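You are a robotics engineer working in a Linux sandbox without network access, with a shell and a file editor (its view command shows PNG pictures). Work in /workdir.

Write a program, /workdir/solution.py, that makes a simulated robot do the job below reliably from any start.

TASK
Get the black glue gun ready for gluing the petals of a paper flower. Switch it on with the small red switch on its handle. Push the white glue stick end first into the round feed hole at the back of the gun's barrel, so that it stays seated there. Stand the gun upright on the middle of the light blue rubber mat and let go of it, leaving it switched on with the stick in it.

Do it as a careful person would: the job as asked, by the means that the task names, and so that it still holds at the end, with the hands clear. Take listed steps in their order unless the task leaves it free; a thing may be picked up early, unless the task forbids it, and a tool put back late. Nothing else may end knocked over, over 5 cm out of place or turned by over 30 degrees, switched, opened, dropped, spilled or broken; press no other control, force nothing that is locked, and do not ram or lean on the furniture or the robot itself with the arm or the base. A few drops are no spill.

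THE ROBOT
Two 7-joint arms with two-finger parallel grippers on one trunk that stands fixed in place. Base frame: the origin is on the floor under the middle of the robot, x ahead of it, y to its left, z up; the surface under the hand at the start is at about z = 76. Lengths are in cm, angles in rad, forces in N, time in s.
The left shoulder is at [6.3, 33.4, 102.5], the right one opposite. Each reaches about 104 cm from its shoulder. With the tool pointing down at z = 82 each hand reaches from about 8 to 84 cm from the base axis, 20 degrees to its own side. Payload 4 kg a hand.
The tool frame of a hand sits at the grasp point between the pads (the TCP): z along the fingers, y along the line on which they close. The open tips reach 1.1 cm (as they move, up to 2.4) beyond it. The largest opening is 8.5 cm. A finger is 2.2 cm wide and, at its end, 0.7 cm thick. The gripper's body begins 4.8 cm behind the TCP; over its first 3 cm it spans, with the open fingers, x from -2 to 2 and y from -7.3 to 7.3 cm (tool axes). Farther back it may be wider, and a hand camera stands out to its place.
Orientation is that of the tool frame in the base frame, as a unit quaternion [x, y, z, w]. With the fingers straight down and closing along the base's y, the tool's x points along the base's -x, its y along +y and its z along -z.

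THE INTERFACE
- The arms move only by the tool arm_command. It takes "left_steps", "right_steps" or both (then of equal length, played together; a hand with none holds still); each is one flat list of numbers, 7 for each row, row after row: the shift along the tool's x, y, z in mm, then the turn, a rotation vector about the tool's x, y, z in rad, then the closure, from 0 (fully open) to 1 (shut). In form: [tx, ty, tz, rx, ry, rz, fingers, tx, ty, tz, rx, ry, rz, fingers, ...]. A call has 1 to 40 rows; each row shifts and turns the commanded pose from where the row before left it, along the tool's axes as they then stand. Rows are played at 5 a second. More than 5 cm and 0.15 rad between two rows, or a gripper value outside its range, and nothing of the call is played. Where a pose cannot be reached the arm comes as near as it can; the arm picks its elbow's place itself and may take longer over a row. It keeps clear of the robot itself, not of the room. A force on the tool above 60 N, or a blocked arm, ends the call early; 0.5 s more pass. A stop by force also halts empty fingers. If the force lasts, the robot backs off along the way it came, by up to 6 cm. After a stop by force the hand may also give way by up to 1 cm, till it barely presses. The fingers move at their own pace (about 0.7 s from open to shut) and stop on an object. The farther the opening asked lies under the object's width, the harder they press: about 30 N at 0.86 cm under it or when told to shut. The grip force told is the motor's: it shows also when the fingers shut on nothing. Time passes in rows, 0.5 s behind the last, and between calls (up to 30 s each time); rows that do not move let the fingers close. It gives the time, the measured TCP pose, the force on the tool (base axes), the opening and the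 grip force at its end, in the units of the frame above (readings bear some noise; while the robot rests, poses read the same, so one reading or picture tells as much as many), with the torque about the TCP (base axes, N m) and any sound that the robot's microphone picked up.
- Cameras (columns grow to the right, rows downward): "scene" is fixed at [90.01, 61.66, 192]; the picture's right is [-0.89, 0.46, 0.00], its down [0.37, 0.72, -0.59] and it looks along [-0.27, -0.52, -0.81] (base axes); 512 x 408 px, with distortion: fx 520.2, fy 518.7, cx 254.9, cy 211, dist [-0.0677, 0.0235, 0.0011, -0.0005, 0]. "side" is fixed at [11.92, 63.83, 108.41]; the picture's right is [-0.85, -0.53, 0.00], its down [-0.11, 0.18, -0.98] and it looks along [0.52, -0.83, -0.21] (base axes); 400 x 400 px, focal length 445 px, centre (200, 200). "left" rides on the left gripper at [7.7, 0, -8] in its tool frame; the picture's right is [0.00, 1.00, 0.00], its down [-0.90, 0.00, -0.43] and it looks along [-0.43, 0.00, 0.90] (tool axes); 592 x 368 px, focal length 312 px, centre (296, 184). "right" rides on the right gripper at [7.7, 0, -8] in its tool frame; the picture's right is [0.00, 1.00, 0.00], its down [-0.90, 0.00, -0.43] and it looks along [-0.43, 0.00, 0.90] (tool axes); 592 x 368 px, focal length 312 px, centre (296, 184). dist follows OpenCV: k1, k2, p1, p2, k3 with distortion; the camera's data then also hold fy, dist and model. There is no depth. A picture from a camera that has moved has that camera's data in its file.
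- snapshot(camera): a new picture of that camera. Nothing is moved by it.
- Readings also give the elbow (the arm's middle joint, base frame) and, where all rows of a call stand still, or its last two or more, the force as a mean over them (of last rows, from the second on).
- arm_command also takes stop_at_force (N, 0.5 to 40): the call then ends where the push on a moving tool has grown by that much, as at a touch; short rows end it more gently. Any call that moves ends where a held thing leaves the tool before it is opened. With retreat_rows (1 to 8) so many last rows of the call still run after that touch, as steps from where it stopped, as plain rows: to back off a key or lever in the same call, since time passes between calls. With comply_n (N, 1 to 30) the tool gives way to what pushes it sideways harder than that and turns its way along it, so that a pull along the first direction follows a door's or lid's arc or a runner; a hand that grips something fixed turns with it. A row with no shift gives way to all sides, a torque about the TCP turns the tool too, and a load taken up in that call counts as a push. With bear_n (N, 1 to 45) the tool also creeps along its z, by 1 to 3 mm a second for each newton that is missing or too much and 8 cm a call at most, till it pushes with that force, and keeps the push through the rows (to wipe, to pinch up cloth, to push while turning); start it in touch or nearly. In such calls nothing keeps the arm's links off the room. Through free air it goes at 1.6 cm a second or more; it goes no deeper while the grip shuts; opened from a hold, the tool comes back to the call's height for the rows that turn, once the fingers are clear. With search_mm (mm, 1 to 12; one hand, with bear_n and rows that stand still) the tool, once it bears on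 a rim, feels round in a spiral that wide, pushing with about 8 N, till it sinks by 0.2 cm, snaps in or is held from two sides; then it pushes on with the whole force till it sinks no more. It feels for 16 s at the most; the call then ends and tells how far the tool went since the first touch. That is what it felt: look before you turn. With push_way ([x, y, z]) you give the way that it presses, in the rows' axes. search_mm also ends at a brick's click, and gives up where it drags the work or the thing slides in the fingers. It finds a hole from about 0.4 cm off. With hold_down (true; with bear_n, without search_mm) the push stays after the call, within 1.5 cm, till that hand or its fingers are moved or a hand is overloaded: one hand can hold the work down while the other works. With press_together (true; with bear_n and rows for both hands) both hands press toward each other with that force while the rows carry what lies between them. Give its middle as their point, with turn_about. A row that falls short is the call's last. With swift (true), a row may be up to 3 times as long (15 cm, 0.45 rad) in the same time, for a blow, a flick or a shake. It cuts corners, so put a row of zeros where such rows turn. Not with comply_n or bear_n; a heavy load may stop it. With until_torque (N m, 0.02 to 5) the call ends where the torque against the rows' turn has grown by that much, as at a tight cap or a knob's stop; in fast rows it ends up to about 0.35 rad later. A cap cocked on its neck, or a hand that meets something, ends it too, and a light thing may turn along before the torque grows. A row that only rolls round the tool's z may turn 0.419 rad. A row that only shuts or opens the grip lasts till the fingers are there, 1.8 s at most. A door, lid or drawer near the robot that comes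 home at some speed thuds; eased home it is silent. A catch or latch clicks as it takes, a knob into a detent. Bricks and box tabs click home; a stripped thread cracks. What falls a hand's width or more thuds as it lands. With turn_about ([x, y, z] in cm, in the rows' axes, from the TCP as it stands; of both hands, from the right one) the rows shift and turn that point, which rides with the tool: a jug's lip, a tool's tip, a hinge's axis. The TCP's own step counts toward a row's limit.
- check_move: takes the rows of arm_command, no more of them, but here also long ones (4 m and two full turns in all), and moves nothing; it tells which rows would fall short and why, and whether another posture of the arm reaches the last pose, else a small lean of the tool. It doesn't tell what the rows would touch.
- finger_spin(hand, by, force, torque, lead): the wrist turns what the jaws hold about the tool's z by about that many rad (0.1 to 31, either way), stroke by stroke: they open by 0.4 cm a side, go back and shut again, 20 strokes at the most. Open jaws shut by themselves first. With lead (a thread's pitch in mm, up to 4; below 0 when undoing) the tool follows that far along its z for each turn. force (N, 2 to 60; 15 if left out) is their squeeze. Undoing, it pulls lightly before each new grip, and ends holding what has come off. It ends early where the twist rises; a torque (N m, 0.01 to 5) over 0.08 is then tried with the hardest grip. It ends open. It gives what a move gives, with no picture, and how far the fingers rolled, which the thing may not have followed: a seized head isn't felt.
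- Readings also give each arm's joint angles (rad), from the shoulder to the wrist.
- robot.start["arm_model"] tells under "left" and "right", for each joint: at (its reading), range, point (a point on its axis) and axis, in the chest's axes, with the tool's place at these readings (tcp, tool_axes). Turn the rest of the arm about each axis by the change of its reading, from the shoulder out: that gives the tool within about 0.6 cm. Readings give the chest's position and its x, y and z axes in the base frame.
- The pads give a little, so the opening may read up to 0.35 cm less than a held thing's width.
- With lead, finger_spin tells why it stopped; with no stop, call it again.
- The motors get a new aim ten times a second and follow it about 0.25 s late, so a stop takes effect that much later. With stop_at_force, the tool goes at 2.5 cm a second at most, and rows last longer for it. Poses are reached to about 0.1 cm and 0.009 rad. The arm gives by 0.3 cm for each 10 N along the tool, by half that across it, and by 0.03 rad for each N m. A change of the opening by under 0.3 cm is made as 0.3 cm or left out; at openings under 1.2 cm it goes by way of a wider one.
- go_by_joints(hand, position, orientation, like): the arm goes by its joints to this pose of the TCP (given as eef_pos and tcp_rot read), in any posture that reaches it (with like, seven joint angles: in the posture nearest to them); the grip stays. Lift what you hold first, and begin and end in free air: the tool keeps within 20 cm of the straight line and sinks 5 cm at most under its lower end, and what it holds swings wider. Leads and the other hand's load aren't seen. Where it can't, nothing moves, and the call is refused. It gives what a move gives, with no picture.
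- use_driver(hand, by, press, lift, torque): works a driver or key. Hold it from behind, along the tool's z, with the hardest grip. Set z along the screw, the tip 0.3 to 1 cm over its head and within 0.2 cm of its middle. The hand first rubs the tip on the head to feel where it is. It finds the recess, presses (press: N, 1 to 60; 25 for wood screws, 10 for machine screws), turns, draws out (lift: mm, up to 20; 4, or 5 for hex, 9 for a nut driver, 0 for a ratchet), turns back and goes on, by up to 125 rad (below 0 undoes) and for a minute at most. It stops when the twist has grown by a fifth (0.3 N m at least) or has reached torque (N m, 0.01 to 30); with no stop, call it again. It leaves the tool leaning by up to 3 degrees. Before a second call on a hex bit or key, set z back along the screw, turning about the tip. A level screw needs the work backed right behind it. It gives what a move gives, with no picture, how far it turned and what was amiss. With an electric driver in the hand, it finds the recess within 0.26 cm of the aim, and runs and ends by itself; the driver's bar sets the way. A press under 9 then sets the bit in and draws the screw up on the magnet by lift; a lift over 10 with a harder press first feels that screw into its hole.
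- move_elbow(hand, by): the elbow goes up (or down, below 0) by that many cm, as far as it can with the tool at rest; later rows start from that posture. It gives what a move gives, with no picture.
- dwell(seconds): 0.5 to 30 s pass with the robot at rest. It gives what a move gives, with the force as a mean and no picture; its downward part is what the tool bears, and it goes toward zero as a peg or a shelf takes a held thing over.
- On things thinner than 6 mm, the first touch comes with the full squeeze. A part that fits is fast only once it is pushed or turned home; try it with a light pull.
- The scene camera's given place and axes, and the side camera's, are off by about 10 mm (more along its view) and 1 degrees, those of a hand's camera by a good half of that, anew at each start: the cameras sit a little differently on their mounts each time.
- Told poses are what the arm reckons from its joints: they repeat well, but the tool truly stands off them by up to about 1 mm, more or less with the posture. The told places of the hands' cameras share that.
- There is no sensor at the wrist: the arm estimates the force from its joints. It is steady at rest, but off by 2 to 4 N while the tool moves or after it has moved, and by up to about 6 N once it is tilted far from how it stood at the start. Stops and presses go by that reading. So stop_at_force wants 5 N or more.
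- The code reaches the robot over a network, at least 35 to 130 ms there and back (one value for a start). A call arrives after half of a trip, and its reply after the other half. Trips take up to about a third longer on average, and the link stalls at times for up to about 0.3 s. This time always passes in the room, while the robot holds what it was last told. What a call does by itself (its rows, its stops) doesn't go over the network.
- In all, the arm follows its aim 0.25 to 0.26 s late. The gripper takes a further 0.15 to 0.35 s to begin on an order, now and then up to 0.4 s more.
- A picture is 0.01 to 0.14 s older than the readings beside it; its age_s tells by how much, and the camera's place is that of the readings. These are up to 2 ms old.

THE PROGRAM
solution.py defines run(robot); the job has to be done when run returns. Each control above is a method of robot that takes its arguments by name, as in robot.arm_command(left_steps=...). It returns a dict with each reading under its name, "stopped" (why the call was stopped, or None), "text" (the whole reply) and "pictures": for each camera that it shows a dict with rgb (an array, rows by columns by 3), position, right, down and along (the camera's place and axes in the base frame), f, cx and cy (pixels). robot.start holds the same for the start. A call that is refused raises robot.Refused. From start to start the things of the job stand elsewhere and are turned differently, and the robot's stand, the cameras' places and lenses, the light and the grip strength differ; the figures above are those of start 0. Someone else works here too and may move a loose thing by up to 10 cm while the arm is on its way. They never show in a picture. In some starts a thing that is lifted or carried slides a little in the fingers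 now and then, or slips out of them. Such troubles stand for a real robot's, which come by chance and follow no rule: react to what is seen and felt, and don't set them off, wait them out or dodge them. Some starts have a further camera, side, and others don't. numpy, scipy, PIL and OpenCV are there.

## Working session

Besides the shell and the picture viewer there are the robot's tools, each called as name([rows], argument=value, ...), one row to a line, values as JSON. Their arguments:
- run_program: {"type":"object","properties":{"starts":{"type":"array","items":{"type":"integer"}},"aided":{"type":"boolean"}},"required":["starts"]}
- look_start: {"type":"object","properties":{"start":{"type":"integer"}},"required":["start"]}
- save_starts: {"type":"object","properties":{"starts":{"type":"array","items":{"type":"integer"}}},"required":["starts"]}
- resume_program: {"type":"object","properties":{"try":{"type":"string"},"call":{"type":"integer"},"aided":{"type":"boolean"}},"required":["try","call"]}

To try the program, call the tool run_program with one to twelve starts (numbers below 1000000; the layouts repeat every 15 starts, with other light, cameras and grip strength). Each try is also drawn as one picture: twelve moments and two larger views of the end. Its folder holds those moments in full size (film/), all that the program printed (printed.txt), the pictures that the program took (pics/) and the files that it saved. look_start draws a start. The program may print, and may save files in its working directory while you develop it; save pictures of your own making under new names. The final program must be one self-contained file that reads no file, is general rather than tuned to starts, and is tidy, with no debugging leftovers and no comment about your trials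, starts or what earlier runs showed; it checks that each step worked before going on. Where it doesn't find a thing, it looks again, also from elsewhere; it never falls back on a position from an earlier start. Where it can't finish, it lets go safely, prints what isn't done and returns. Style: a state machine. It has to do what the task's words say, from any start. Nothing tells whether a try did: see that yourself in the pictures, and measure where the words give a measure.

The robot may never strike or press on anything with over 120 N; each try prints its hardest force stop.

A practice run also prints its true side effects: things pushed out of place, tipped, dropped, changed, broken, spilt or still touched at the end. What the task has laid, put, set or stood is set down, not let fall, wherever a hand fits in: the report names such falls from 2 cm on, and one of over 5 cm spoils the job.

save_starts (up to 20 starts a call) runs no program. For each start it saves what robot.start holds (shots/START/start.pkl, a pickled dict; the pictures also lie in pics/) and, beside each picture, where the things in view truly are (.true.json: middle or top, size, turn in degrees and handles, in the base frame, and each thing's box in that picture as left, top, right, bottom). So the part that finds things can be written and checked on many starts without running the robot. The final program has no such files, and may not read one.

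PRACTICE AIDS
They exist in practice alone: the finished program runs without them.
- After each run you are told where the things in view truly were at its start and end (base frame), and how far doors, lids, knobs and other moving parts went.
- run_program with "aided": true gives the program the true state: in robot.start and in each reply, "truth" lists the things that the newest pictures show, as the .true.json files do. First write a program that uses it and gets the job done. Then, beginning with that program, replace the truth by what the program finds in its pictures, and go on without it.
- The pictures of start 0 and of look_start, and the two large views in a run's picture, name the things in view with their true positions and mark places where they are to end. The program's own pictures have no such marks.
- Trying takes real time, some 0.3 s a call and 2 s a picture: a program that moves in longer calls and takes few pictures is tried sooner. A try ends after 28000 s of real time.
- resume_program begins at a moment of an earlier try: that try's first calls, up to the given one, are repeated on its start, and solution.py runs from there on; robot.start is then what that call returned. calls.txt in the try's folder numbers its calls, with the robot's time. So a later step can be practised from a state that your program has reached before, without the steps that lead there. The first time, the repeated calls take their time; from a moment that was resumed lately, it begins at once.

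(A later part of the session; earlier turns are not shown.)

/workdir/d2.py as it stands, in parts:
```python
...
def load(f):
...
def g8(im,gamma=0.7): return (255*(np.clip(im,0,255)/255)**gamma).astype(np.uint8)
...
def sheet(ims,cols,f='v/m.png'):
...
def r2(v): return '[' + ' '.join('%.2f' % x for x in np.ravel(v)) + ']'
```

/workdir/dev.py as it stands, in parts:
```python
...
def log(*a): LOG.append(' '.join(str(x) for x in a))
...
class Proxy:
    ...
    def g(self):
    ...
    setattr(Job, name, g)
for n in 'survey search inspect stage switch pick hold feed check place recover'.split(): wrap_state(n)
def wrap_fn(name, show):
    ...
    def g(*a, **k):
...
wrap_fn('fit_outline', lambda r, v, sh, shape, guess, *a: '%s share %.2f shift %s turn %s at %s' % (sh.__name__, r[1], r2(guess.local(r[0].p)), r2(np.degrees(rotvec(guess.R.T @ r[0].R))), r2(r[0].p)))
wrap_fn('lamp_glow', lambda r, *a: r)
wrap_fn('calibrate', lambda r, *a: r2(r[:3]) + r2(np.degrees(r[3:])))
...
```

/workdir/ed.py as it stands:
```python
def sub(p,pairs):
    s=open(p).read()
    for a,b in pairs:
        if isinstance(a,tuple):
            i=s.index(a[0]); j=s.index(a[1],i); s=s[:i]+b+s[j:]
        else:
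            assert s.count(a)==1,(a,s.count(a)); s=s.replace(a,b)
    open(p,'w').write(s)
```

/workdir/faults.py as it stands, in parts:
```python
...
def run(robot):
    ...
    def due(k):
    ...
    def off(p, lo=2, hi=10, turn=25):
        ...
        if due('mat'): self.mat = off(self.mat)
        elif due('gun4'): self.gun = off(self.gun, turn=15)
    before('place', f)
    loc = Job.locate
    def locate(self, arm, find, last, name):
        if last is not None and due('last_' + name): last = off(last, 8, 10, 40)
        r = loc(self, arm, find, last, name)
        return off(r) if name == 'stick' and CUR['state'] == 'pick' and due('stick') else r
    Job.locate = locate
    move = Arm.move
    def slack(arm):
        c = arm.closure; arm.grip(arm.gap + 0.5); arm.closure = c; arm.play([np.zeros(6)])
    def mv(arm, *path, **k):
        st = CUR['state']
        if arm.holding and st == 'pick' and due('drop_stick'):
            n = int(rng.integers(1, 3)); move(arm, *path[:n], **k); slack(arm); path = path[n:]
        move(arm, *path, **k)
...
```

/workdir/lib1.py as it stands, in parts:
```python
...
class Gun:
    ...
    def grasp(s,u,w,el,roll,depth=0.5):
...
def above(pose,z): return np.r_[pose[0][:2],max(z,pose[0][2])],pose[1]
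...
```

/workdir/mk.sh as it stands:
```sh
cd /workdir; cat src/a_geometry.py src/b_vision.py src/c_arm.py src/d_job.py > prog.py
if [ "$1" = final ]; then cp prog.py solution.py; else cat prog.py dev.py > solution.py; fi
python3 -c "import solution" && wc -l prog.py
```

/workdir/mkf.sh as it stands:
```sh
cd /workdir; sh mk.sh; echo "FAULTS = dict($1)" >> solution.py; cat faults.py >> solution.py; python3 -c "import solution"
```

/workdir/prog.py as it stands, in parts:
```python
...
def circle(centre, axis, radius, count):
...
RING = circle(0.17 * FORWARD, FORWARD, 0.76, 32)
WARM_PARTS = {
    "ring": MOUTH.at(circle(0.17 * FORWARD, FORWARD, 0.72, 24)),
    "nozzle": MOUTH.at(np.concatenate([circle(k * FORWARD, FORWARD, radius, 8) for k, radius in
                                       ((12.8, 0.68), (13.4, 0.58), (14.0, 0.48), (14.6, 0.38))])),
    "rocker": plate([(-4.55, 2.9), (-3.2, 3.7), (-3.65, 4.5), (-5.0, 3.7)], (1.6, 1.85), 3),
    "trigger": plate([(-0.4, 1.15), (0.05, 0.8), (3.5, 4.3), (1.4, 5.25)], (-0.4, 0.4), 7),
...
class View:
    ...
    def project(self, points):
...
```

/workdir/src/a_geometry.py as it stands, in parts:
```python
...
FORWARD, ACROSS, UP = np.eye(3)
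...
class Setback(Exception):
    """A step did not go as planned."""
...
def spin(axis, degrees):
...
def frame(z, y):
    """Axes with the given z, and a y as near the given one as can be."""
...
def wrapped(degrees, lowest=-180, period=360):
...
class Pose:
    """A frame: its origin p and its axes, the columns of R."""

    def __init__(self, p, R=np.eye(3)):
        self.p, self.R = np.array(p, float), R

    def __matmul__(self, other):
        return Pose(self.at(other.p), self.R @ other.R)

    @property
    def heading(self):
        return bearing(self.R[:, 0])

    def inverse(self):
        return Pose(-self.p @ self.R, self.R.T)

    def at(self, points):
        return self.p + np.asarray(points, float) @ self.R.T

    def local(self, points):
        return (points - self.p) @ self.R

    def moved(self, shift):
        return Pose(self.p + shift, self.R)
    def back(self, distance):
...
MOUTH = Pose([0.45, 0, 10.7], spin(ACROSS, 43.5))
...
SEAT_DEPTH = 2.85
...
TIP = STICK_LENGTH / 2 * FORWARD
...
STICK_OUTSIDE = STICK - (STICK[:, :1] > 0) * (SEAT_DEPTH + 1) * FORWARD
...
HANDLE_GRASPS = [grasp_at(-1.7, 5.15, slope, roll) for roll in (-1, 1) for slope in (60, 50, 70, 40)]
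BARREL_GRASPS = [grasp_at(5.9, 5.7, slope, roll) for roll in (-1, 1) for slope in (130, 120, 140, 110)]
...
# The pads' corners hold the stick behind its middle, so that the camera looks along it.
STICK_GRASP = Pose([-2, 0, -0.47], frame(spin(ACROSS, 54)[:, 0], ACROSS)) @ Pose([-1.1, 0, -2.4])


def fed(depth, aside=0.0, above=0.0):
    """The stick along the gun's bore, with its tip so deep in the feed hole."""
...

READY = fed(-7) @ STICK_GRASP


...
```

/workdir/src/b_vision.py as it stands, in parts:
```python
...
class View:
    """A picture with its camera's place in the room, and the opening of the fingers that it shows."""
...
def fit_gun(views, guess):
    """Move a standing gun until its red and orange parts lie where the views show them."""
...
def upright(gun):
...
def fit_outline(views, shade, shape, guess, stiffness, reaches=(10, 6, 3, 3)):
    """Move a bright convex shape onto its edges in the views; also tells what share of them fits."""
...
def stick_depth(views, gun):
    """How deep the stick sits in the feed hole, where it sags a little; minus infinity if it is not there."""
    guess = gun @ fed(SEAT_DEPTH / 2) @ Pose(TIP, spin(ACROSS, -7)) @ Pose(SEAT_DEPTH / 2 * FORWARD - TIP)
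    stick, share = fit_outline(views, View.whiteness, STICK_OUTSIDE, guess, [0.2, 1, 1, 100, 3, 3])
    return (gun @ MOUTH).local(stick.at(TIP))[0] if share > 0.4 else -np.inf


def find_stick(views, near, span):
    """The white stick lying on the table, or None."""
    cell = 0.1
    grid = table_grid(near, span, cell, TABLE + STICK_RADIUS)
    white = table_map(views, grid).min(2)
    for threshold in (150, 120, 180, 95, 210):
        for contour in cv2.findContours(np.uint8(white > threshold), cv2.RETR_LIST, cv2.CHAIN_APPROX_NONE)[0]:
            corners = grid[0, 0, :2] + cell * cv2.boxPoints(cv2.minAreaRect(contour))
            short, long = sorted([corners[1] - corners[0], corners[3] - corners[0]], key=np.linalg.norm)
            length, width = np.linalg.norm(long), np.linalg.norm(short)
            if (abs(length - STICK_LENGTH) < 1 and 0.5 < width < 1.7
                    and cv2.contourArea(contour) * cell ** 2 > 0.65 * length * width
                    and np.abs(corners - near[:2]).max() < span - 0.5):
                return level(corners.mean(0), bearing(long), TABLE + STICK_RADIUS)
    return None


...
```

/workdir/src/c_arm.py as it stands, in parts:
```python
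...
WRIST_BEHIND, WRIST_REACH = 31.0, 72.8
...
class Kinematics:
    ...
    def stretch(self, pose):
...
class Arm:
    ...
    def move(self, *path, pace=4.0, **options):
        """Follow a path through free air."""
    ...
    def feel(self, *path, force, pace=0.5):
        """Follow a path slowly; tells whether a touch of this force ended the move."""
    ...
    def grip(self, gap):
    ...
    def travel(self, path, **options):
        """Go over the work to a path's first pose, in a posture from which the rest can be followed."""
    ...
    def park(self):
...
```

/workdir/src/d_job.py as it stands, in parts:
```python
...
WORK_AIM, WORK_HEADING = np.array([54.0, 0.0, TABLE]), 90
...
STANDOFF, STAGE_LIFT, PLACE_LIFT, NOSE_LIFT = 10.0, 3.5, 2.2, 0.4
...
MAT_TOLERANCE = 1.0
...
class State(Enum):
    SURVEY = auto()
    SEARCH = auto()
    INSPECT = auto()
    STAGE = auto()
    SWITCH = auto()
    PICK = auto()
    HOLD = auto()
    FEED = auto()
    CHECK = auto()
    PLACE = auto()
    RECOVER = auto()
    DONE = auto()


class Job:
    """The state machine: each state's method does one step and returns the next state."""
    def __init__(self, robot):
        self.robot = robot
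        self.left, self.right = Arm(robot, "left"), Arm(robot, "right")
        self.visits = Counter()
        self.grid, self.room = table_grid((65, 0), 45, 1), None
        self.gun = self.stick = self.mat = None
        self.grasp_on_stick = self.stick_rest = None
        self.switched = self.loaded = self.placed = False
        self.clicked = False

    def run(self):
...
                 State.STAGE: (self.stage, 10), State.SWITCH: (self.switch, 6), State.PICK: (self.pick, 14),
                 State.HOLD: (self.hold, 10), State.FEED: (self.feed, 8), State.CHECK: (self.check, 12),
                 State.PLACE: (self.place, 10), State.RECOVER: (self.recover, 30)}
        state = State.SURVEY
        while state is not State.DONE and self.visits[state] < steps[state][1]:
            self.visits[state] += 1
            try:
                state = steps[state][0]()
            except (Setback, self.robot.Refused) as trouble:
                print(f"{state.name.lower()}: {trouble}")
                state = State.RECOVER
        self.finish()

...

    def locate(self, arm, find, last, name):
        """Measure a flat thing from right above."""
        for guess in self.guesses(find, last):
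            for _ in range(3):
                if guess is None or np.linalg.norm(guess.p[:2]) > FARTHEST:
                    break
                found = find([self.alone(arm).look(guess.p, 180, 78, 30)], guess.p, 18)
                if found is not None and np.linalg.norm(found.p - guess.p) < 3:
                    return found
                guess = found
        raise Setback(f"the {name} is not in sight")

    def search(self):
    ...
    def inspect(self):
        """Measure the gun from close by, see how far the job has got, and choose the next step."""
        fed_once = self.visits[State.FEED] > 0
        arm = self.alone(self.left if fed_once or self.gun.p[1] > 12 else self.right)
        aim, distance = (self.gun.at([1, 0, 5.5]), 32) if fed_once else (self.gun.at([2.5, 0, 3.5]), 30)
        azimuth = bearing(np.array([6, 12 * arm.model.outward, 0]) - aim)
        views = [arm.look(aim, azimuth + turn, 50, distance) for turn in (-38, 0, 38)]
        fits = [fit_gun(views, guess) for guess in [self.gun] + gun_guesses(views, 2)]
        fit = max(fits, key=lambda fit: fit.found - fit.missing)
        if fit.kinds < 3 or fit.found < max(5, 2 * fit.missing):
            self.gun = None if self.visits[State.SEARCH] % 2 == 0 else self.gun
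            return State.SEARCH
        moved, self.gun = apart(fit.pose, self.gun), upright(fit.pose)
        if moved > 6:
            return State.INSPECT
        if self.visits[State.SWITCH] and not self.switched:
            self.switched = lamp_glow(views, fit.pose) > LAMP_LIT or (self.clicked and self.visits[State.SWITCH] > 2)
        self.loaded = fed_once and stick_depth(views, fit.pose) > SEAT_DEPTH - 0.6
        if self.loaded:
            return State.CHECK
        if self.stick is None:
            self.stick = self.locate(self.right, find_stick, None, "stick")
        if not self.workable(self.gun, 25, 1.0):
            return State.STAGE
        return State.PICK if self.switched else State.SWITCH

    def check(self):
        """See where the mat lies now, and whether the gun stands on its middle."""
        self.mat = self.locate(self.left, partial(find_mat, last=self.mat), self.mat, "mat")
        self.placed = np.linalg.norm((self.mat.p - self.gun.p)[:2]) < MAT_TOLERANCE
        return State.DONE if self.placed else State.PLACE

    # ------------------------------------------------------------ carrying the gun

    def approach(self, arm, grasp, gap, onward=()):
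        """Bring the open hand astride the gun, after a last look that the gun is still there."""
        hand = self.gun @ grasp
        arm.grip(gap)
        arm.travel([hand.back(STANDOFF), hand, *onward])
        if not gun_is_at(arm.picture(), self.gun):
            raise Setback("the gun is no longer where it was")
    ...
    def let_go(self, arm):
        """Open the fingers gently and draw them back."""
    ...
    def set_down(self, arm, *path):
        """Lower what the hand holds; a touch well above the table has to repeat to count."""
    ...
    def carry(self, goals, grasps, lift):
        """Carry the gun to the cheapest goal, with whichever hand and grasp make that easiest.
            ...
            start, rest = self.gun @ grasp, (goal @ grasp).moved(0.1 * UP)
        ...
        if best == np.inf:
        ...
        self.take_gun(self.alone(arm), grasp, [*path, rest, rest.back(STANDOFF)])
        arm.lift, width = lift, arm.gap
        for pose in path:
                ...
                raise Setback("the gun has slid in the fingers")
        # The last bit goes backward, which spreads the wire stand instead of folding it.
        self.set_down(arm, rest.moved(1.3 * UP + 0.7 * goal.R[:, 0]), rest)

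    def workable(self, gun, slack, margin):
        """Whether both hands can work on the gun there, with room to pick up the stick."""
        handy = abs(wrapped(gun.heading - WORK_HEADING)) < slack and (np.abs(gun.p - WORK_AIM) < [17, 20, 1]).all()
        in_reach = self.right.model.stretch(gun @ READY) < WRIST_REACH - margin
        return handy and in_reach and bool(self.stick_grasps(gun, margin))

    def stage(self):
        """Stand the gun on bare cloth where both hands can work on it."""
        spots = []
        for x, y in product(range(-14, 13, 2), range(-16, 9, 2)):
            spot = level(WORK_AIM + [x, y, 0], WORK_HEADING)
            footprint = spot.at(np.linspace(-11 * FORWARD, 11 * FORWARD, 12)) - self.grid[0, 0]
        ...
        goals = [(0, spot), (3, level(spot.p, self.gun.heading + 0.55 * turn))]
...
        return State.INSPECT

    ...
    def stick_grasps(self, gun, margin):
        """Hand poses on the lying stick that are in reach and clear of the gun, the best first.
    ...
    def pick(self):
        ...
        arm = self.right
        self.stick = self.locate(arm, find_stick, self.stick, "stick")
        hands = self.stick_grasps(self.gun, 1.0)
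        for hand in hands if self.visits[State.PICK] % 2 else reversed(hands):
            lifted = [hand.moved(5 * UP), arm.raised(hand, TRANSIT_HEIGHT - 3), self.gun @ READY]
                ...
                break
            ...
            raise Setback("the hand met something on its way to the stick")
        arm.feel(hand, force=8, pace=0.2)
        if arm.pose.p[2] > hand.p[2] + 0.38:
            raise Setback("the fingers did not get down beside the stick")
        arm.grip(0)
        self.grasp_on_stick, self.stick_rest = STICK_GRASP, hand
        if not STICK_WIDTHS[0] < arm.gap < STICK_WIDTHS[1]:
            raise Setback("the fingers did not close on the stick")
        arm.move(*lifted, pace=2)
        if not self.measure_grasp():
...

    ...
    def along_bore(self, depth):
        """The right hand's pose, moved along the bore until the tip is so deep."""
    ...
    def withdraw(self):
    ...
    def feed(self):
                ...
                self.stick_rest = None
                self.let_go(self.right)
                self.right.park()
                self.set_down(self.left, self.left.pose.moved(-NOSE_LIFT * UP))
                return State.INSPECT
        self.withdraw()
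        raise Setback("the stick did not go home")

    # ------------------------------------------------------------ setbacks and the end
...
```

```bash
cd /workdir; cat > t3.py <<'E'
from ed import sub
sub('src/a_geometry.py',[
('''READY = fed(-7) @ STICK_GRASP
''','''READY = fed(-7) @ STICK_GRASP
'''),
('''@ Pose([-1.1, 0, -2.4])
''','''@ Pose([-1.1, 0, -2.4])
# The shut fingertips on the outer end of a stick that sags in the feed hole.
ON_STICK_END = Pose(-TIP - 0.8 * UP, frame(FORWARD, ACROSS)).back(2.4)
'''),
])
sub('src/b_vision.py',[
(('    guess = gun @ fed(SEAT_DEPTH / 2)','def find_stick('),'''    guesses = [gun @ MOUTH @ Pose(0.5 * depth * FORWARD, spin(ACROSS, -20 / depth)) @ Pose(0.5 * depth * FORWARD - TIP)
               for depth in (SEAT_DEPTH, 2.0, 1.2)]
    fits = [fit_outline(views, View.whiteness, STICK_OUTSIDE, guess, [0.2, 1, 1, 100, 3, 3]) for guess in guesses]
    stick, share = max(fits, key=lambda fit: fit[1])
    return (gun @ MOUTH).local(stick.at(TIP))[0] if share > 0.45 else -np.inf


'''),
])
sub('src/d_job.py',[
("    FEED = auto()\n","    FEED = auto()\n    PUSH = auto()\n"),
("        self.clicked = False\n","        self.clicked, self.depth = False, -np.inf\n"),
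(('        steps = {State.SURVEY','        state = State.SURVEY'),'''        steps = {State.SURVEY: (self.survey, 3), State.SEARCH: (self.search, 8), State.INSPECT: (self.inspect, 50),
                 State.STAGE: (self.stage, 10), State.SWITCH: (self.switch, 6), State.PICK: (self.pick, 14),
                 State.HOLD: (self.hold, 12), State.FEED: (self.feed, 8), State.PUSH: (self.push, 4),
                 State.CHECK: (self.check, 12), State.PLACE: (self.place, 10), State.RECOVER: (self.recover, 30)}
'''),
('''    def locate(self, arm, find, last, name):
        """Measure a flat thing from right above."""''','''    def locate(self, arm, find, last):
        """Measure a flat thing from right above; None if it is nowhere in sight."""'''),
('''        raise Setback(f"the {name} is not in sight")
''','''        return None
'''),
(('        self.loaded = fed_once and','    # ------------------------------------------------------------ carrying'),'''        self.depth = stick_depth(views, fit.pose) if fed_once else -np.inf
        self.loaded = self.depth > SEAT_DEPTH - 0.6
        if self.loaded:
            return State.CHECK
        if self.depth < 0 and self.stick is None:
            self.stick = self.locate(self.right, find_stick, None)
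        if not self.workable(self.gun, 25, 1.0):
            return State.STAGE
        if not self.switched:
            return State.SWITCH
        return State.PICK if self.depth < 0 else State.HOLD

    def check(self):
        """See where the mat lies now, and whether the gun stands on its middle."""
        self.mat = self.locate(self.left, partial(find_mat, last=self.mat), self.mat)
        if self.mat is None:
            raise Setback("the mat is not in sight")
        self.placed = np.linalg.norm((self.mat.p - self.gun.p)[:2]) < MAT_TOLERANCE
        return State.DONE if self.placed else State.PLACE

'''),
(('        arm.lift, width = lift, arm.gap','        # The last bit goes backward'),'''        arm.lift, gaps, unloaded = lift, [arm.gap], arm.support
        for pose in path:
            arm.move(pose, pace=1.2)
            self.gun = upright(arm.pose @ grasp.inverse())
            gaps.append(arm.gap)
            # The gun's width varies, so a slide shows in the opening, or else in the force once it drags.
            if not max(gaps) - 0.025 < arm.gap < min(gaps) + 0.07 or arm.support > unloaded + 2:
                raise Setback("the gun has slid in the fingers")
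'''),
(('        handy = abs(wrapped','    def stage(self):'),'''        handy = abs(wrapped(gun.heading - WORK_HEADING)) < slack and (np.abs(gun.p - WORK_AIM) < [17, 20, 1]).all()
        if not handy or self.right.model.stretch(gun @ READY) > WRIST_REACH - margin:
            return False
        if self.depth >= 0:
            return True
        # A stick that is not in sight may lie under the gun, which then has to stand elsewhere.
        return abs(gun.p[0] - self.gun.p[0]) > 8 if self.stick is None else bool(self.stick_grasps(gun, margin))

'''),
('''        self.carry(goals, HANDLE_GRASPS[:4] + BARREL_GRASPS[:4] + HANDLE_GRASPS[4:] + BARREL_GRASPS[4:], STAGE_LIFT)
''','''        grasps = HANDLE_GRASPS[:4] + BARREL_GRASPS[:4] + HANDLE_GRASPS[4:] + BARREL_GRASPS[4:]
        self.carry(goals, BARREL_GRASPS if self.visits[State.FEED] else grasps, STAGE_LIFT)
'''),
('''        self.stick = self.locate(arm, find_stick, self.stick, "stick")
        hands = self.stick_grasps(self.gun, 1.0)
''','''        self.stick = self.locate(arm, find_stick, self.stick)
        hands = [] if self.stick is None else self.stick_grasps(self.gun, 1.0)
'''),
('''pace=0.2)
        return State.FEED
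''','''pace=0.2)
        return State.FEED if self.depth < 0 else State.PUSH

    def leave_gun(self):
        self.let_go(self.right)
        self.right.park()
        self.set_down(self.left, self.left.pose.moved(-NOSE_LIFT * UP))
'''),
('''                self.let_go(self.right)
                self.right.park()
                self.set_down(self.left, self.left.pose.moved(-NOSE_LIFT * UP))
                return State.INSPECT
        self.withdraw()
        raise Setback("the stick did not go home")
''','''                self.leave_gun()
                return State.INSPECT
        self.withdraw()
        raise Setback("the stick did not go home")

    def push(self):
        """Press a stick that has come partly out of the gun home again."""
        behind, home = (self.gun @ fed(depth) @ ON_STICK_END for depth in (-2.5, SEAT_DEPTH + 0.5))
        self.right.grip(0)
        self.right.travel([behind, home])
        self.right.feel(home, force=5 + 2 * self.visits[State.PUSH], pace=0.15)
        self.right.move(behind, pace=1)
        self.leave_gun()
        return State.INSPECT
'''),
])
sub('src/c_arm.py',[
('''    @property
    def holding(self):''','''    @property
    def support(self):
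        """The upward force on the tool."""
        return self.reply[self.side + "_ft_force"][2]

    @property
    def holding(self):''')])
sub('dev.py',[("pick hold feed check","pick hold feed push check"),("wrap_fn('lamp_glow', lambda r, *a: r)","wrap_fn('lamp_glow', lambda r, *a: r); wrap_fn('stick_depth', lambda r, *a: r)")])
sub('faults.py',[(('    def locate(self, arm, find, last, name):','    Job.locate = locate'),'''    def locate(self, arm, find, last):
        name = 'stick' if CUR['state'] != 'check' else 'mat'
        if last is not None and due('last_' + name): last = off(last, 8, 10, 40)
        r = loc(self, arm, find, last)
        return off(r) if r and name == 'stick' and CUR['state'] == 'pick' and due('stick') else r
    leave = Job.leave_gun
    def leave_gun(self):
        if CUR['state'] == 'feed' and due('shallow'):
            d = rng.uniform(1.0, 2.1); log('!!  depth', d); self.right.move(self.along_bore(d), pace=0.3)
        leave(self)
    Job.leave_gun = leave_gun
''')])
E
python3 t3.py; sh mk.sh; cat > t1.py <<'E'
from d2 import *
out=[]
for f in sorted(glob.glob('runs/018*')+glob.glob('runs/02[2-5]*')):
    S=load(f); fed_=False; i=0
    while i+2<len(S):
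        fed_|=S[i]['state']=='feed'; T=S[i:i+3]
        if not fed_ or any(t['state']!='inspect' or t['cam']!='left' for t in T): i+=1; continue
        i+=3; V=[t['v'] for t in T]; fit=max([fit_gun(V,g) for g in [T[0]['G']]],key=lambda f:f.found)
        if fit.found>=6: out.append((stick_depth(V,fit.pose),f[5:]))
print(' '.join('%.2f'%d for d,f in sorted(out))); print([(round(d,2),f) for d,f in sorted(out) if d<2.45])
E
python3 t1.py
```

```text
1200 prog.py
-inf -inf -inf -inf -inf -inf -inf -inf 2.48 2.49 2.51 2.51 2.51 2.53 2.54 2.54 2.54 2.55 2.55 2.55 2.57 2.57 2.57 2.57 2.58 2.58 2.58 2.58 2.58 2.58 2.58 2.58 2.59 2.59 2.59 2.59 2.60 2.60 2.60 2.60 2.60 2.60 2.60 2.60 2.61 2.61 2.61 2.61 2.61 2.62 2.62 2.62 2.62 2.62 2.62 2.62 2.62 2.63 2.63 2.63 2.63 2.64 2.64 2.64 2.64 2.64 2.64 2.64 2.65 2.65 2.66 2.66 2.66 2.67 2.67 2.67 2.68 2.68 2.68 2.69 2.69 2.70 2.72 2.72 2.72 2.73 2.73 2.74 2.74 2.79
[(-inf, '024_start48'), (-inf, '024_start55'), (-inf, '024_start65'), (-inf, '024_start65'), (-inf, '024_start65'), (-inf, '024_start65'), (-inf, '024_start65'), (-inf, '025_start66')]
```

```bash
cd /workdir; cat > t3.py <<'E'
from ed import sub
sub('src/d_job.py',[
('''        self.grasp_on_stick, self.stick_rest = STICK_GRASP, hand
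''','''        self.stick, self.grasp_on_stick, self.stick_rest = None, STICK_GRASP, hand
''')])
sub('faults.py',[("        r = loc(self, arm, find, last)\n","        if CUR['state'] == 'pick' and due('blind'): return None\n        r = loc(self, arm, find, last)\n")])
E
python3 t3.py
sh mkf.sh "shallow=1,blind=.6,drop_place=.7"
```

```text
1200 prog.py
```

run_program(starts=[72,74,62,69], aided=true)

```text
start 72: the program ran to its end; ended at 320 s after 162 calls; force stops 0; side effects: none; picture: runs/026_start72/film.png
truly, at the start (base frame, cm): glue gun switch middle [75.6, -18.6, 79.7], turned to -12.0 degrees (shut -12.0, open 12.0); hot glue stick middle [70.0, -8.0, 76.5], turned 0.0 degrees; glue gun's feed hole top [82.3, -18.8, 84.8], turned -77.0 degrees; glue gun middle [79.8, -19.3, 82.1], turned -77.0 degrees; silicone drip mat middle [67.6, 20.7, 76.1], turned 157.0 degrees; bamboo skewer middle [50.0, 40.0, 76.1], turned -90.0 degrees; crepe petal middle [66.7, 38.2, 76.1], its own corners [[64.1, 37.0, 76.2], [68.1, 36.1, 76.2], [68.7, 39.7, 76.2], [64.6, 40.2, 76.1]], 100% lying open
truly, at the end (base frame, cm): glue gun switch middle [66.9, 16.2, 79.8], turned to 12.0 degrees (shut -12.0, open 12.0); hot glue stick middle [67.6, 19.3, 88.1], turned 37.0 degrees; glue gun's feed hole top [66.9, 23.0, 84.8], turned 14.0 degrees; glue gun middle [67.5, 20.5, 82.1], turned 14.0 degrees; silicone drip mat middle [67.6, 20.7, 76.1], turned 157.0 degrees; bamboo skewer middle [50.0, 40.0, 76.1], turned -90.0 degrees; crepe petal middle [66.7, 38.2, 76.1], its own corners [[64.1, 37.0, 76.2], [68.1, 36.1, 76.2], [68.7, 39.7, 76.2], [64.6, 40.2, 76.1]], 100% lying open; crepe petal middle [65.4, 51.2, 76.1], its own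 corners [[64.1, 48.7, 76.2], [67.7, 50.4, 76.2], [66.0, 53.6, 76.2], [62.6, 51.5, 76.2]], 100% lying open; crepe petal middle [67.8, 44.2, 76.2], its own corners [[65.8, 42.2, 76.2], [69.8, 42.8, 76.1], [69.1, 46.2, 76.1], [65.2, 45.3, 76.2]], 100% lying open; wire stand middle [65.8, 27.3, 76.6], turned to -0.0 degrees (shut 0.0, open 95.0); glue gun trigger middle [67.1, 22.2, 79.5], turned to -0.0 degrees (shut 0.0, open 18.0)
truly, parts that move: glue gun switch turns from -12 (shut) to 12 (open) degrees: -12 at the start, -12 to 12 on the way, 12 at the end; glue gun trigger turns from 0 (shut) to 18 (open) degrees: -0 at the start, -0 to -0 on the way, -0 at the end; pliers handle turns from 0 (shut) to 24 (open) degrees: 12 at the start, 12 to 12 on the way, 12 at the end; wire stand turns from 0 (shut) to 95 (open) degrees: 0.8 at the start, 0 to 0.8 on the way, -0 at the end
FAULTS ['shallow']
The glue gun is on, loaded and standing on its mat.

start 74: the program ran to its end; ended at 1347 s after 548 calls; force stops 0; side effects: none; picture: runs/026_start74/film.png
truly, at the start (base frame, cm): glue gun switch middle [83.5, -19.8, 79.7], turned to -12.0 degrees (shut -12.0, open 12.0); hot glue stick middle [75.0, -3.0, 76.5], turned 0.0 degrees; glue gun's feed hole top [76.8, -18.7, 84.8], turned 95.0 degrees; glue gun middle [79.3, -18.5, 82.1], turned 95.0 degrees; silicone drip mat middle [68.2, 23.3, 76.1], turned -1.0 degrees
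truly, at the end (base frame, cm): hot glue stick middle [76.1, -3.1, 76.5], turned -15.0 degrees; glue gun's feed hole top [63.1, 3.0, 84.9], turned 5.0 degrees; glue gun middle [63.3, 0.4, 82.3], turned 5.0 degrees; silicone drip mat middle [68.2, 23.3, 76.1], turned -1.0 degrees; glue gun cord middle [68.9, -32.2, 76.8]
truly, parts that move: glue gun switch turns from -12 (shut) to 12 (open) degrees: -12 at the start, -12 to 12 on the way, 12 at the end; wire stand turns from 0 (shut) to 95 (open) degrees: 0.7 at the start, 0.6 to 2.7 on the way, 2.5 at the end; glue gun trigger turns from 0 (shut) to 18 (open) degrees: -0 at the start, -0 to -0 on the way, -0 at the end; pliers handle turns from 0 (shut) to 24 (open) degrees: 12 at the start, 12 to 12 on the way, 12 at the end
FAULTS ['blind', 'drop_place', 'shallow']
feed: the feed hole is not in sight
feed: the feed hole is not in sight
feed: the feed hole is not in sight
feed: the feed hole is not in sight
feed: the feed hole is not in sight
feed: the feed hole is not in sight
feed: the feed hole is not in sight
feed: the feed hole is not in sight
Not done: seating the stick, standing the gun on the mat

start 62: the program ran to its end; ended at 1165 s after 571 calls; force stops 0; side effects: none; picture: runs/026_start62/film.png
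truly, at the start (base frame, cm): glue gun switch middle [73.3, -9.3, 79.7], turned to -12.0 degrees (shut -12.0, open 12.0); hot glue stick middle [75.0, 2.0, 76.5], turned 0.0 degrees; glue gun's feed hole top [80.1, -9.8, 84.8], turned -80.0 degrees; glue gun middle [77.5, -10.2, 82.1], turned -80.0 degrees; silicone drip mat middle [71.5, 15.1, 76.1], turned 100.0 degrees
truly, at the end (base frame, cm): glue gun switch middle [60.2, -9.4, 79.2], turned to 12.0 degrees (shut -12.0, open 12.0); hot glue stick middle [75.7, 2.0, 76.5], turned 167.0 degrees; glue gun's feed hole top [61.8, -2.9, 84.4], turned -9.0 degrees; glue gun middle [61.9, -5.5, 81.8], turned -9.0 degrees; silicone drip mat middle [71.5, 15.1, 76.1], turned 100.0 degrees
truly, parts that move: glue gun switch turns from -12 (shut) to 12 (open) degrees: -12 at the start, -12 to 12 on the way, 12 at the end; glue gun trigger turns from 0 (shut) to 18 (open) degrees: -0 at the start, -0 to -0 on the way, -0 at the end; wire stand turns from 0 (shut) to 95 (open) degrees: 0.8 at the start, 0.6 to 61.8 on the way, 61.8 at the end; pliers handle turns from 0 (shut) to 24 (open) degrees: 12 at the start, 12 to 12 on the way, 12 at the end
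FAULTS ['blind', 'shallow']
stage: the gun has slid in the fingers
stage: the gun has slid in the fingers
stage: the gun has slid in the fingers
stage: the gun has slid in the fingers
hold: the gun is no longer where it was
hold: the gun is no longer where it was
hold: the gun is no longer where it was
hold: the gun is no longer where it was
hold: the gun is no longer where it was
hold: the gun is no longer where it was
hold: the gun is no longer where it was
hold: the gun is no longer where it was
hold: the gun is no longer where it was
hold: the gun is no longer where it was
hold: the gun is no longer where it was
hold: the gun is no longer where it was
Not done: seating the stick, standing the gun on the mat

start 69: the program ran to its end; ended at 439 s after 251 calls; force stops 0; side effects: none; picture: runs/026_start69/film.png
truly, at the start (base frame, cm): hot glue stick middle [70.0, 2.0, 76.5], turned 0.0 degrees; glue gun's feed hole top [76.7, -2.9, 84.8], turned -170.0 degrees; glue gun middle [76.2, -0.4, 82.1], turned -170.0 degrees; silicone drip mat middle [73.3, 18.3, 76.1], turned 156.0 degrees; glue gun cord middle [70.4, -22.0, 76.8]
truly, at the end (base frame, cm): glue gun switch middle [71.4, 14.0, 79.8], turned to 12.0 degrees (shut -12.0, open 12.0); hot glue stick middle [72.9, 17.0, 88.1], turned 9.0 degrees; glue gun's feed hole top [72.3, 20.8, 84.9], turned 6.0 degrees; glue gun middle [72.6, 18.2, 82.1], turned 6.0 degrees; silicone drip mat middle [73.4, 18.3, 76.1], turned 157.0 degrees; bamboo skewer middle [50.0, 50.0, 76.1], turned -90.0 degrees; crepe petal middle [66.7, 48.2, 76.1], its own corners [[64.1, 47.0, 76.2], [68.1, 46.1, 76.2], [68.7, 49.7, 76.2], [64.6, 50.2, 76.1]], 100% lying open
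truly, parts that move: glue gun trigger turns from 0 (shut) to 18 (open) degrees: -0 at the start, -0 to -0 on the way, -0 at the end; wire stand turns from 0 (shut) to 95 (open) degrees: 0.6 at the start, 0.4 to 3.9 on the way, 3.3 at the end; pliers handle turns from 0 (shut) to 24 (open) degrees: 12 at the start, 8.9 to 12 on the way, 8.9 at the end; glue gun switch turns from -12 (shut) to 12 (open) degrees: -12 at the start, -12 to 12 on the way, 12 at the end
FAULTS ['blind', 'drop_place', 'shallow']
stage: the gun has slid in the fingers
place: the gun has slid in the fingers
The glue gun is on, loaded and standing on its mat.
```

```bash
cd /workdir; f=runs/026_start74; awk '/^== feed/{c++} /^== recover/{if(c>=1)exit} c>=1' $f/log.txt | cut -c1-170 | head -12; grep redness $f/log.txt | cut -c1-120; python3 gp.py '026*'; python3 sm.py '026*'|cut -c1-600;  f=runs/026_start62; grep 'gun_is_at' $f/log.txt | head -12;  awk '/^== hold/{exit} /fit_gun/' $f/log.txt | tail -3; grep -h 'stick_depth\|depth' runs/026_start{72,69}/log.txt; cat > t1.py <<'E'
from d2 import *
S=load('runs/026_start74'); a=[s for s in S if s['state']=='feed'][:2]
ims=[]
for s in a:
    im=g8(s['v'].rgb)
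    for p in s['v'].project((s['G']@MOUTH).at(RING)): cv2.circle(im,tuple(p.round().astype(int)),1,(0,255,0),-1)
    ims.append(im)
S=load('runs/026_start62'); s=[s for s in S if s['state']=='hold'][0]; im=g8(s['v'].rgb)
for p in s['v'].project(s['G'].at(np.concatenate(list(WARM_PARTS.values())))): cv2.circle(im,tuple(p.round().astype(int)),1,(0,255,0),-1)
ims.append(im); s=[t for t in S if t['state']=='inspect' and t['call']<s['call']][-2]; ims.append(g8(s['v'].rgb))
sheet(ims,2,'v/a1.png')
E
python3 t1.py
```

```text
== feed call 128 t 252
   #129 252.9 r n5  [66.45 -4.04 98.21] F [-0.5, -0.4, -0.5] gap 1.08  right hand out of reach, approached as far as the arm can: r TIP [-3.68 -2.60 2.67]
   #130 snap 36 right
   #131 254.7 r n4  [59.20 -1.28 98.27] F [-1.2, -0.9, -0.3] gap 1.08  TIP [-1.52 4.51 4.81]
   #132 snap 37 right
   #133 256.4 r n5  [63.95 -6.16 96.55] F [-1.5, -0.7, 0.3] gap 1.08  TIP [-4.02 -0.00 0.03]
  . fit_outline redness share 0.50 shift [-0.41 0.29 0.47] turn [0.00 0.00 -0.00] at [63.38 0.84 87.33]
!!  feed Setback('the feed hole is not in sight')
 = cpu 0.1 gun ('[63.69 0.38]', 92) err [-0.13 -0.18 0.00] [0.00 0.00 0.28] tilt 1 stand 2.6 on True loaded False stick None mat [68.20 23.20 88.00]
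  . fit_outline redness share 0.50 shift [-0.41 0.29 0.47] turn [0.00 0.00 -0.00] at [63.38 0.84 87.33]
  . fit_outline redness share 0.50 shift [-0.67 0.13 0.42] turn [-0.00 0.00 -0.00] at [63.39 0.92 87.47]
  . fit_outline redness share 0.50 shift [-0.69 0.14 0.40] turn [-0.00 0.00 -0.00] at [63.41 0.86 87.47]
  . fit_outline redness share 0.50 shift [-0.77 0.15 0.57] turn [-0.00 0.00 -0.00] at [63.43 0.91 87.65]
  . fit_outline redness share 0.50 shift [-0.69 0.17 0.45] turn [-0.00 0.00 -0.00] at [63.37 0.87 87.50]
  . fit_outline redness share 0.50 shift [-0.79 0.23 0.55] turn [0.00 0.00 -0.00] at [63.26 0.84 87.64]
  . fit_outline redness share 0.50 shift [-0.77 0.11 0.51] turn [0.00 0.00 -0.00] at [63.33 0.84 87.60]
  . fit_outline redness share 0.50 shift [-0.78 0.24 0.64] turn [-0.00 0.00 -0.00] at [63.21 0.82 87.70]
026_62 s g2.93 -2.0 -4.0 -3.8(-0.05)
026_62 s g2.93 -3.7 -0.1(-0.29)
026_62 s g2.93 -3.4 -4.0 3.2(-0.14)
026_62 s g3.08 -5.2 -4.7 -4.5(-0.09)
026_69 s g2.92 -4.4 -1.4 -4.1 -2.4 -3.5 -3.2 -1.7 -3.3 -0.7 -2.9 -1.6 -2.5 | dz0.2
026_69 s g2.92 -2.2 -1.6 -0.7 -3.3 -2.3(-0.04)
026_69 s g2.88 -0.2 -2.1 -1.9 -1.5 -2.7 | dz0.2
026_69 p g3.08 -4.1 FLT -0.1(+0.52) 0.0 -0.1 0.5 0.8 4.5
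026_69 p g3.08 -5.7 -5.3 -5.5 | dz0.3
026_69 p g3.08 -3.7 -2.2 | dz0.3
026_72 s g2.92 -4.1 -4.1 -3.3 -2.0 -1.6 -0.7 -3.6 -2.5 | dz0.8
026_72 p g3.08 -3.5 -2.5 -1.5 -2.1 -2.4 0.1 | dz0.4
026_74 s g3.08 -4.4 -3.7 -3.4 -4.5 -6.3 -6.1 -6.7 -6.9 | dz0.1
026_74 s g2.92 -2.4 -2.1 -2.2 | dz0.4
026_start62 su se in !! stage Setback('the gun has slid in the fingers') st:1/0.6 re in !! stage Setback('the gun has slid in the fingers') st:3/34.6 re in !! stage Setback('the gun has slid in the fingers') st:7/57.8 re in sw in !! FAULT blind pi !! stage Setback('the gun has slid in the fingers') st:7/60.7 re in pi !! hold Setback('the gun is no longer where it was') ho re in pi !! hold Setback('the gun is no longer where it was') ho re in pi !! hold Setback('the gun is no longer where it was') ho re in pi !! hold Setback('the gun is no longer where it was') ho re in pi !! hold Setback('the 
026_start69 su se in st:1/0.6 in sw in !! FAULT blind pi !! stage Setback('the gun has slid in the fingers') st:1/0.4 re in st:1/1.4 in pi ho !! FAULT shallow !! depth 1.5927975965946515 fe:1/1.4 in ch !! FAULT drop_place !! place Setback('the gun has slid in the fingers') pl:0/3.7 re in ch pl:0/3.5 in ch pl:0/3.3 in ch re
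026_start72 su se in st:1/0.8 in sw in pi ho !! FAULT shallow !! depth 1.210735494786218 fe:1/-0.0 in ch pl:0/-0.0 in ch re
026_start74 su se in st:1/1.0 in sw in !! FAULT blind pi st:0/2.7 in pi ho !! feed Setback('the feed hole is not in sight') fe:1/2.6 re in pi ho !! feed Setback('the feed hole is not in sight') fe:0/2.5 re in pi ho !! feed Setback('the feed hole is not in sight') fe:0/2.7 re in pi ho !! feed Setback('the feed hole is not in sight') fe:1/2.5 re in pi ho !! feed Setback('the feed hole is not in sight') fe:0/2.6 re in pi ho !! feed Setback('the feed hole is not in sight') fe:1/2.6 re in pi ho !! feed Setback('the feed hole is not in sight') fe:1/2.4 re in pi ho !! feed Setback('the feed hole is n
  . gun_is_at (np.True_, [('ring', 0.17), ('rocker', 0.16)])
  . gun_is_at (np.True_, [('ring', 0.12), ('rocker', 0.26)])
  . gun_is_at (np.True_, [('ring', 0.21), ('rocker', 0.41)])
  . gun_is_at (np.True_, [('rocker', 0.56)])
  . gun_is_at (np.True_, [('ring', 0.39), ('rocker', 0.49)])
  . gun_is_at (np.False_, [('nozzle', 1.09)])
  . gun_is_at (np.False_, [('nozzle', 0.98)])
  . gun_is_at (np.False_, [('nozzle', 0.94)])
  . gun_is_at (np.False_, [('nozzle', 1.07)])
  . gun_is_at (np.False_, [('nozzle', 0.97)])
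  . gun_is_at (np.False_, [('nozzle', 0.97)])
  . gun_is_at (np.False_, [('nozzle', 0.97)])
  . fit_gun [62.76 -5.90 76.08] 81 found 10 missing 2 kinds 5 [-0.14 -0.07 0.02] [-8.50 1.67 0.55]
  . fit_gun [62.76 -5.90 76.08] 81 found 10 missing 2 kinds 5 [-0.14 -0.07 0.02] [-8.50 1.67 0.55]
  . fit_gun [63.36 0.20 76.57] -106 found 4 missing 5 kinds 2 [6.17 -0.47 0.55] [5.70 0.02 173.32]
!!  depth 1.210735494786218
  . stick_depth 2.5770598329790713
  . stick_depth 2.5830789832518763
!!  depth 1.5927975965946515
  . stick_depth 2.394715277338316
  . stick_depth 2.563873978423462
  . stick_depth 2.560895280043057
  . stick_depth 2.5960003724069747
```

View /workdir/v/a1.png

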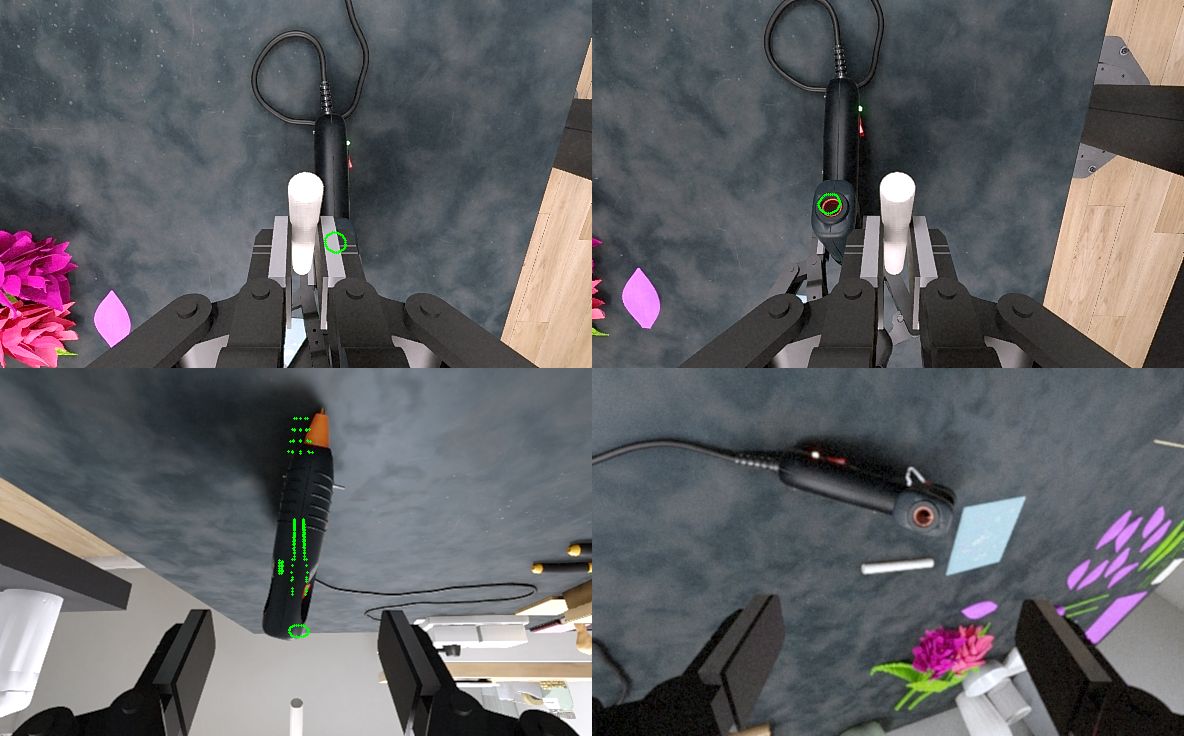

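```bash
cd /workdir
cat mkexp.py; cat > t1.py <<'E'
from d2 import *
seen={}
for f in glob.glob('runs/02[3-6]*'):
    for s in load(f):
        w=s['truth'].get('wire stand'); g=s['truth'].get('glue gun')
        if w and g and s['state']=='inspect' and 'centre' in w:
            q=s['T'].local(np.array(w['centre']))
            if abs(q[1])<.8 and 4<q[0]<8: seen[round(w['now']/3)*3]=(w['now'],r2(q),w.get('size'),g['tilt'],g['centre'][2])
for k in sorted(seen): print(seen[k])
print(w)
E
python3 t1.py; f=runs/026_start62; awk '/^== stage/{c++} /^== switch/{exit} c>=2' $f/log.txt | awk '/^== inspect/{s=1} /^== (stage|recover)/{s=0} !s' | grep -v 'snap\|JOINTS\|gun_is' | cut -c1-100 | head -50
```

```text
# usage: mkexp.py run call body.py  -> solution.py that resumes with the job's state taken from that run
import sys,pickle,numpy as np
run,call,body=sys.argv[1],int(sys.argv[2]),open(sys.argv[3]).read()
S=pickle.load(open('runs/%s/shots.pkl'%run,'rb')); st=pickle.load(open('shots/0/start.pkl','rb'))
nxt=[s for s in S if s['call']>call][0]
cam={s['cam']:(s['mount'].tolist(),s['gain'].tolist()) for s in S}
dev=open('dev.py').read(); dev=dev[:dev.index('def run(robot)')]
open('solution.py','w').write(open('prog.py').read()+dev+'''
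ARM=%r
CAM=%r
GUN=%r
def run(robot):
    robot.start['arm_model']=ARM
    robot.start.setdefault('chest position',[0,0,102.49]); robot.start.setdefault('chest axes',np.eye(3).tolist())
    job=CUR['job']=Job(Proxy(robot)); job.gun=Pose(GUN[0],np.array(GUN[1])); job.room=np.ones((91,91),np.float32)*20
    for a in (job.left,job.right):
        a.mount,a.gain=map(np.array,CAM[a.side]); a.closure=1 if a.gap<3.7 else 1-a.gap/OPEN
    job.grasp_on_stick=STICK_GRASP
    try: body(job,job.robot)
    except Exception: log(traceback.format_exc()); print('CRASH', traceback.format_exc()[-400:])
    finally:
        open('log.txt', 'w').write('\\n'.join(LOG) + '\\n'); pickle.dump(SHOTS, open('shots.pkl', 'wb'))
'''%(st['arm_model'],cam,(nxt['gun'][0].tolist(),nxt['gun'][1].tolist()))+body)
(0.3, '[6.96 0.07 0.60]', None, 0, 82.1)
(3.3, '[6.85 0.08 0.60]', None, 0, 82.1)
(7.4, '[6.82 0.02 0.60]', None, 1, 82.1)
(9.9, '[6.71 0.07 0.60]', None, 1, 82.1)
(11.8, '[6.86 -0.04 1.20]', None, 3, 82.5)
(13.8, '[6.59 -0.07 0.60]', None, 1, 82.1)
(19.2, '[6.52 -0.04 0.50]', None, 1, 82.0)
(20.5, '[6.48 -0.01 0.70]', None, 1, 82.2)
(22.9, '[6.31 -0.08 0.50]', None, 0, 82.0)
(27.4, '[6.26 0.01 0.50]', None, 0, 82.0)
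(35.3, '[6.00 -0.00 0.50]', None, 0, 81.9)
(39.8, '[5.80 0.00 0.50]', None, 0, 81.9)
(43.1, '[5.70 -0.00 0.50]', None, 1, 81.9)
(46.2, '[5.60 -0.20 0.50]', None, 2, 81.9)
(49.2, '[5.59 0.14 0.60]', None, 1, 82.0)
{'name': 'wire stand', 'centre': [72.6, 18.8, 76.6], 'handles': [[72.6, 18.9, 76.5]], 'moves': 'turns', 'axis': [-0.99, 0.13, 0.0], 'pivot': [72.5, 18.6, 78.2], 'now': 0.3, 'shut_open': [0.0, 95.0]}
== stage call 66 t 116
   #67 118.3 r n1  [66.66 -14.22 97.61] F [-1.7, -1.0, 1.3] gap 6.51 
   #68 123.9 r n24  [64.13 -11.04 90.21] F [-0.7, -0.5, 1.0] gap 6.51 
   #70 128.5 r n20 10 [68.10 -8.00 81.53] F [0.1, -0.5, 2.3] gap 6.51 
   #71 130.0 r n1  [68.08 -7.99 81.56] F [-0.6, -0.8, 2.0] gap 2.93 
   #72 131.3 r n3  [68.11 -8.04 85.09] F [0.2, 0.0, -1.7] gap 2.93 
   #73 132.8 r n4  [64.59 -6.54 85.27] F [2.1, 0.3, 1.9] gap 2.64 
!!  stage Setback('the gun has slid in the fingers')
 = cpu 0.1 gun ('[65.84 -5.03]', 51) err [0.15 0.08 0.00] [0.00 0.00 1.55] tilt 3 stand 34.6 on Fals
== recover call 73 t 133
   #74 133.8 r n8 5 [64.50 -6.46 85.19] F [-0.1, -1.2, 0.7] gap 2.6 STOP stopped in row 2 (right han
   #75 134.9 r n7 6 [64.52 -6.47 85.17] F [-2.0, -0.7, 1.6] gap 2.6 STOP stopped in row 3 (right han
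   #76 136.1 r n1  [64.41 -6.45 85.17] F [-0.9, -0.7, 2.6] gap 3.43 
   #77 137.4 r n1  [64.41 -6.45 85.17] F [-0.8, -0.8, 2.5] gap 5.96 
   #78 138.6 r n3  [61.22 -10.36 93.84] F [-0.1, 0.8, 0.3] gap 5.96 
 = cpu 0.0 gun ('[65.84 -5.03]', 51) err [0.25 -0.36 0.00] [0.00 0.00 0.55] tilt 2 stand 46.3 on Fal
== stage call 84 t 147
   #85 149.3 r n1  [62.98 -12.52 97.50] F [0.1, 1.3, 0.4] gap 6.51 
   #86 154.5 r n23  [60.99 -10.50 90.30] F [1.3, 0.0, 1.2] gap 6.51 
   #88 159.4 r n21 10 [64.33 -6.68 81.48] F [-0.2, -1.5, 2.3] gap 6.51 
   #89 161.0 r n1  [64.31 -6.73 81.49] F [0.2, -1.3, 2.8] gap 2.93 
   #90 162.1 r n3  [64.24 -6.66 85.10] F [1.0, 0.1, -0.6] gap 2.93 
   #91 163.6 r n4  [60.77 -5.16 85.14] F [0.8, -1.7, -1.2] gap 2.93 
   #92 165.0 r n4  [57.47 -3.60 85.22] F [1.3, -3.8, 6.0] gap 2.79 
!!  stage Setback('the gun has slid in the fingers')
 = cpu 0.1 gun ('[57.90 -1.70]', 77) err [0.33 0.30 -0.00] [0.00 0.00 4.27] tilt 7 stand 57.8 on Fal
== recover call 92 t 165
   #93 166.0 r n8 5 [57.46 -3.58 85.26] F [-0.6, -0.3, 1.0] gap 2.75 STOP stopped in row 2 (right ha
   #94 167.1 r n8 6 [57.37 -3.55 85.26] F [1.6, -0.8, 0.7] gap 2.6 STOP stopped in row 3 (right hand
   #95 168.2 r n1  [57.38 -3.55 85.16] F [1.5, -1.2, 2.2] gap 3.43 
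   #96 169.4 r n1  [57.36 -3.58 85.19] F [0.6, -1.5, 0.8] gap 5.96 
   #97 170.5 r n3  [56.21 -8.53 93.97] F [0.3, -0.4, 0.3] gap 5.96 
 = cpu 0.0 gun ('[57.90 -1.70]', 77) err [0.24 -1.39 0.00] [0.00 0.00 1.27] tilt 10 stand 58.2 on Fa
```

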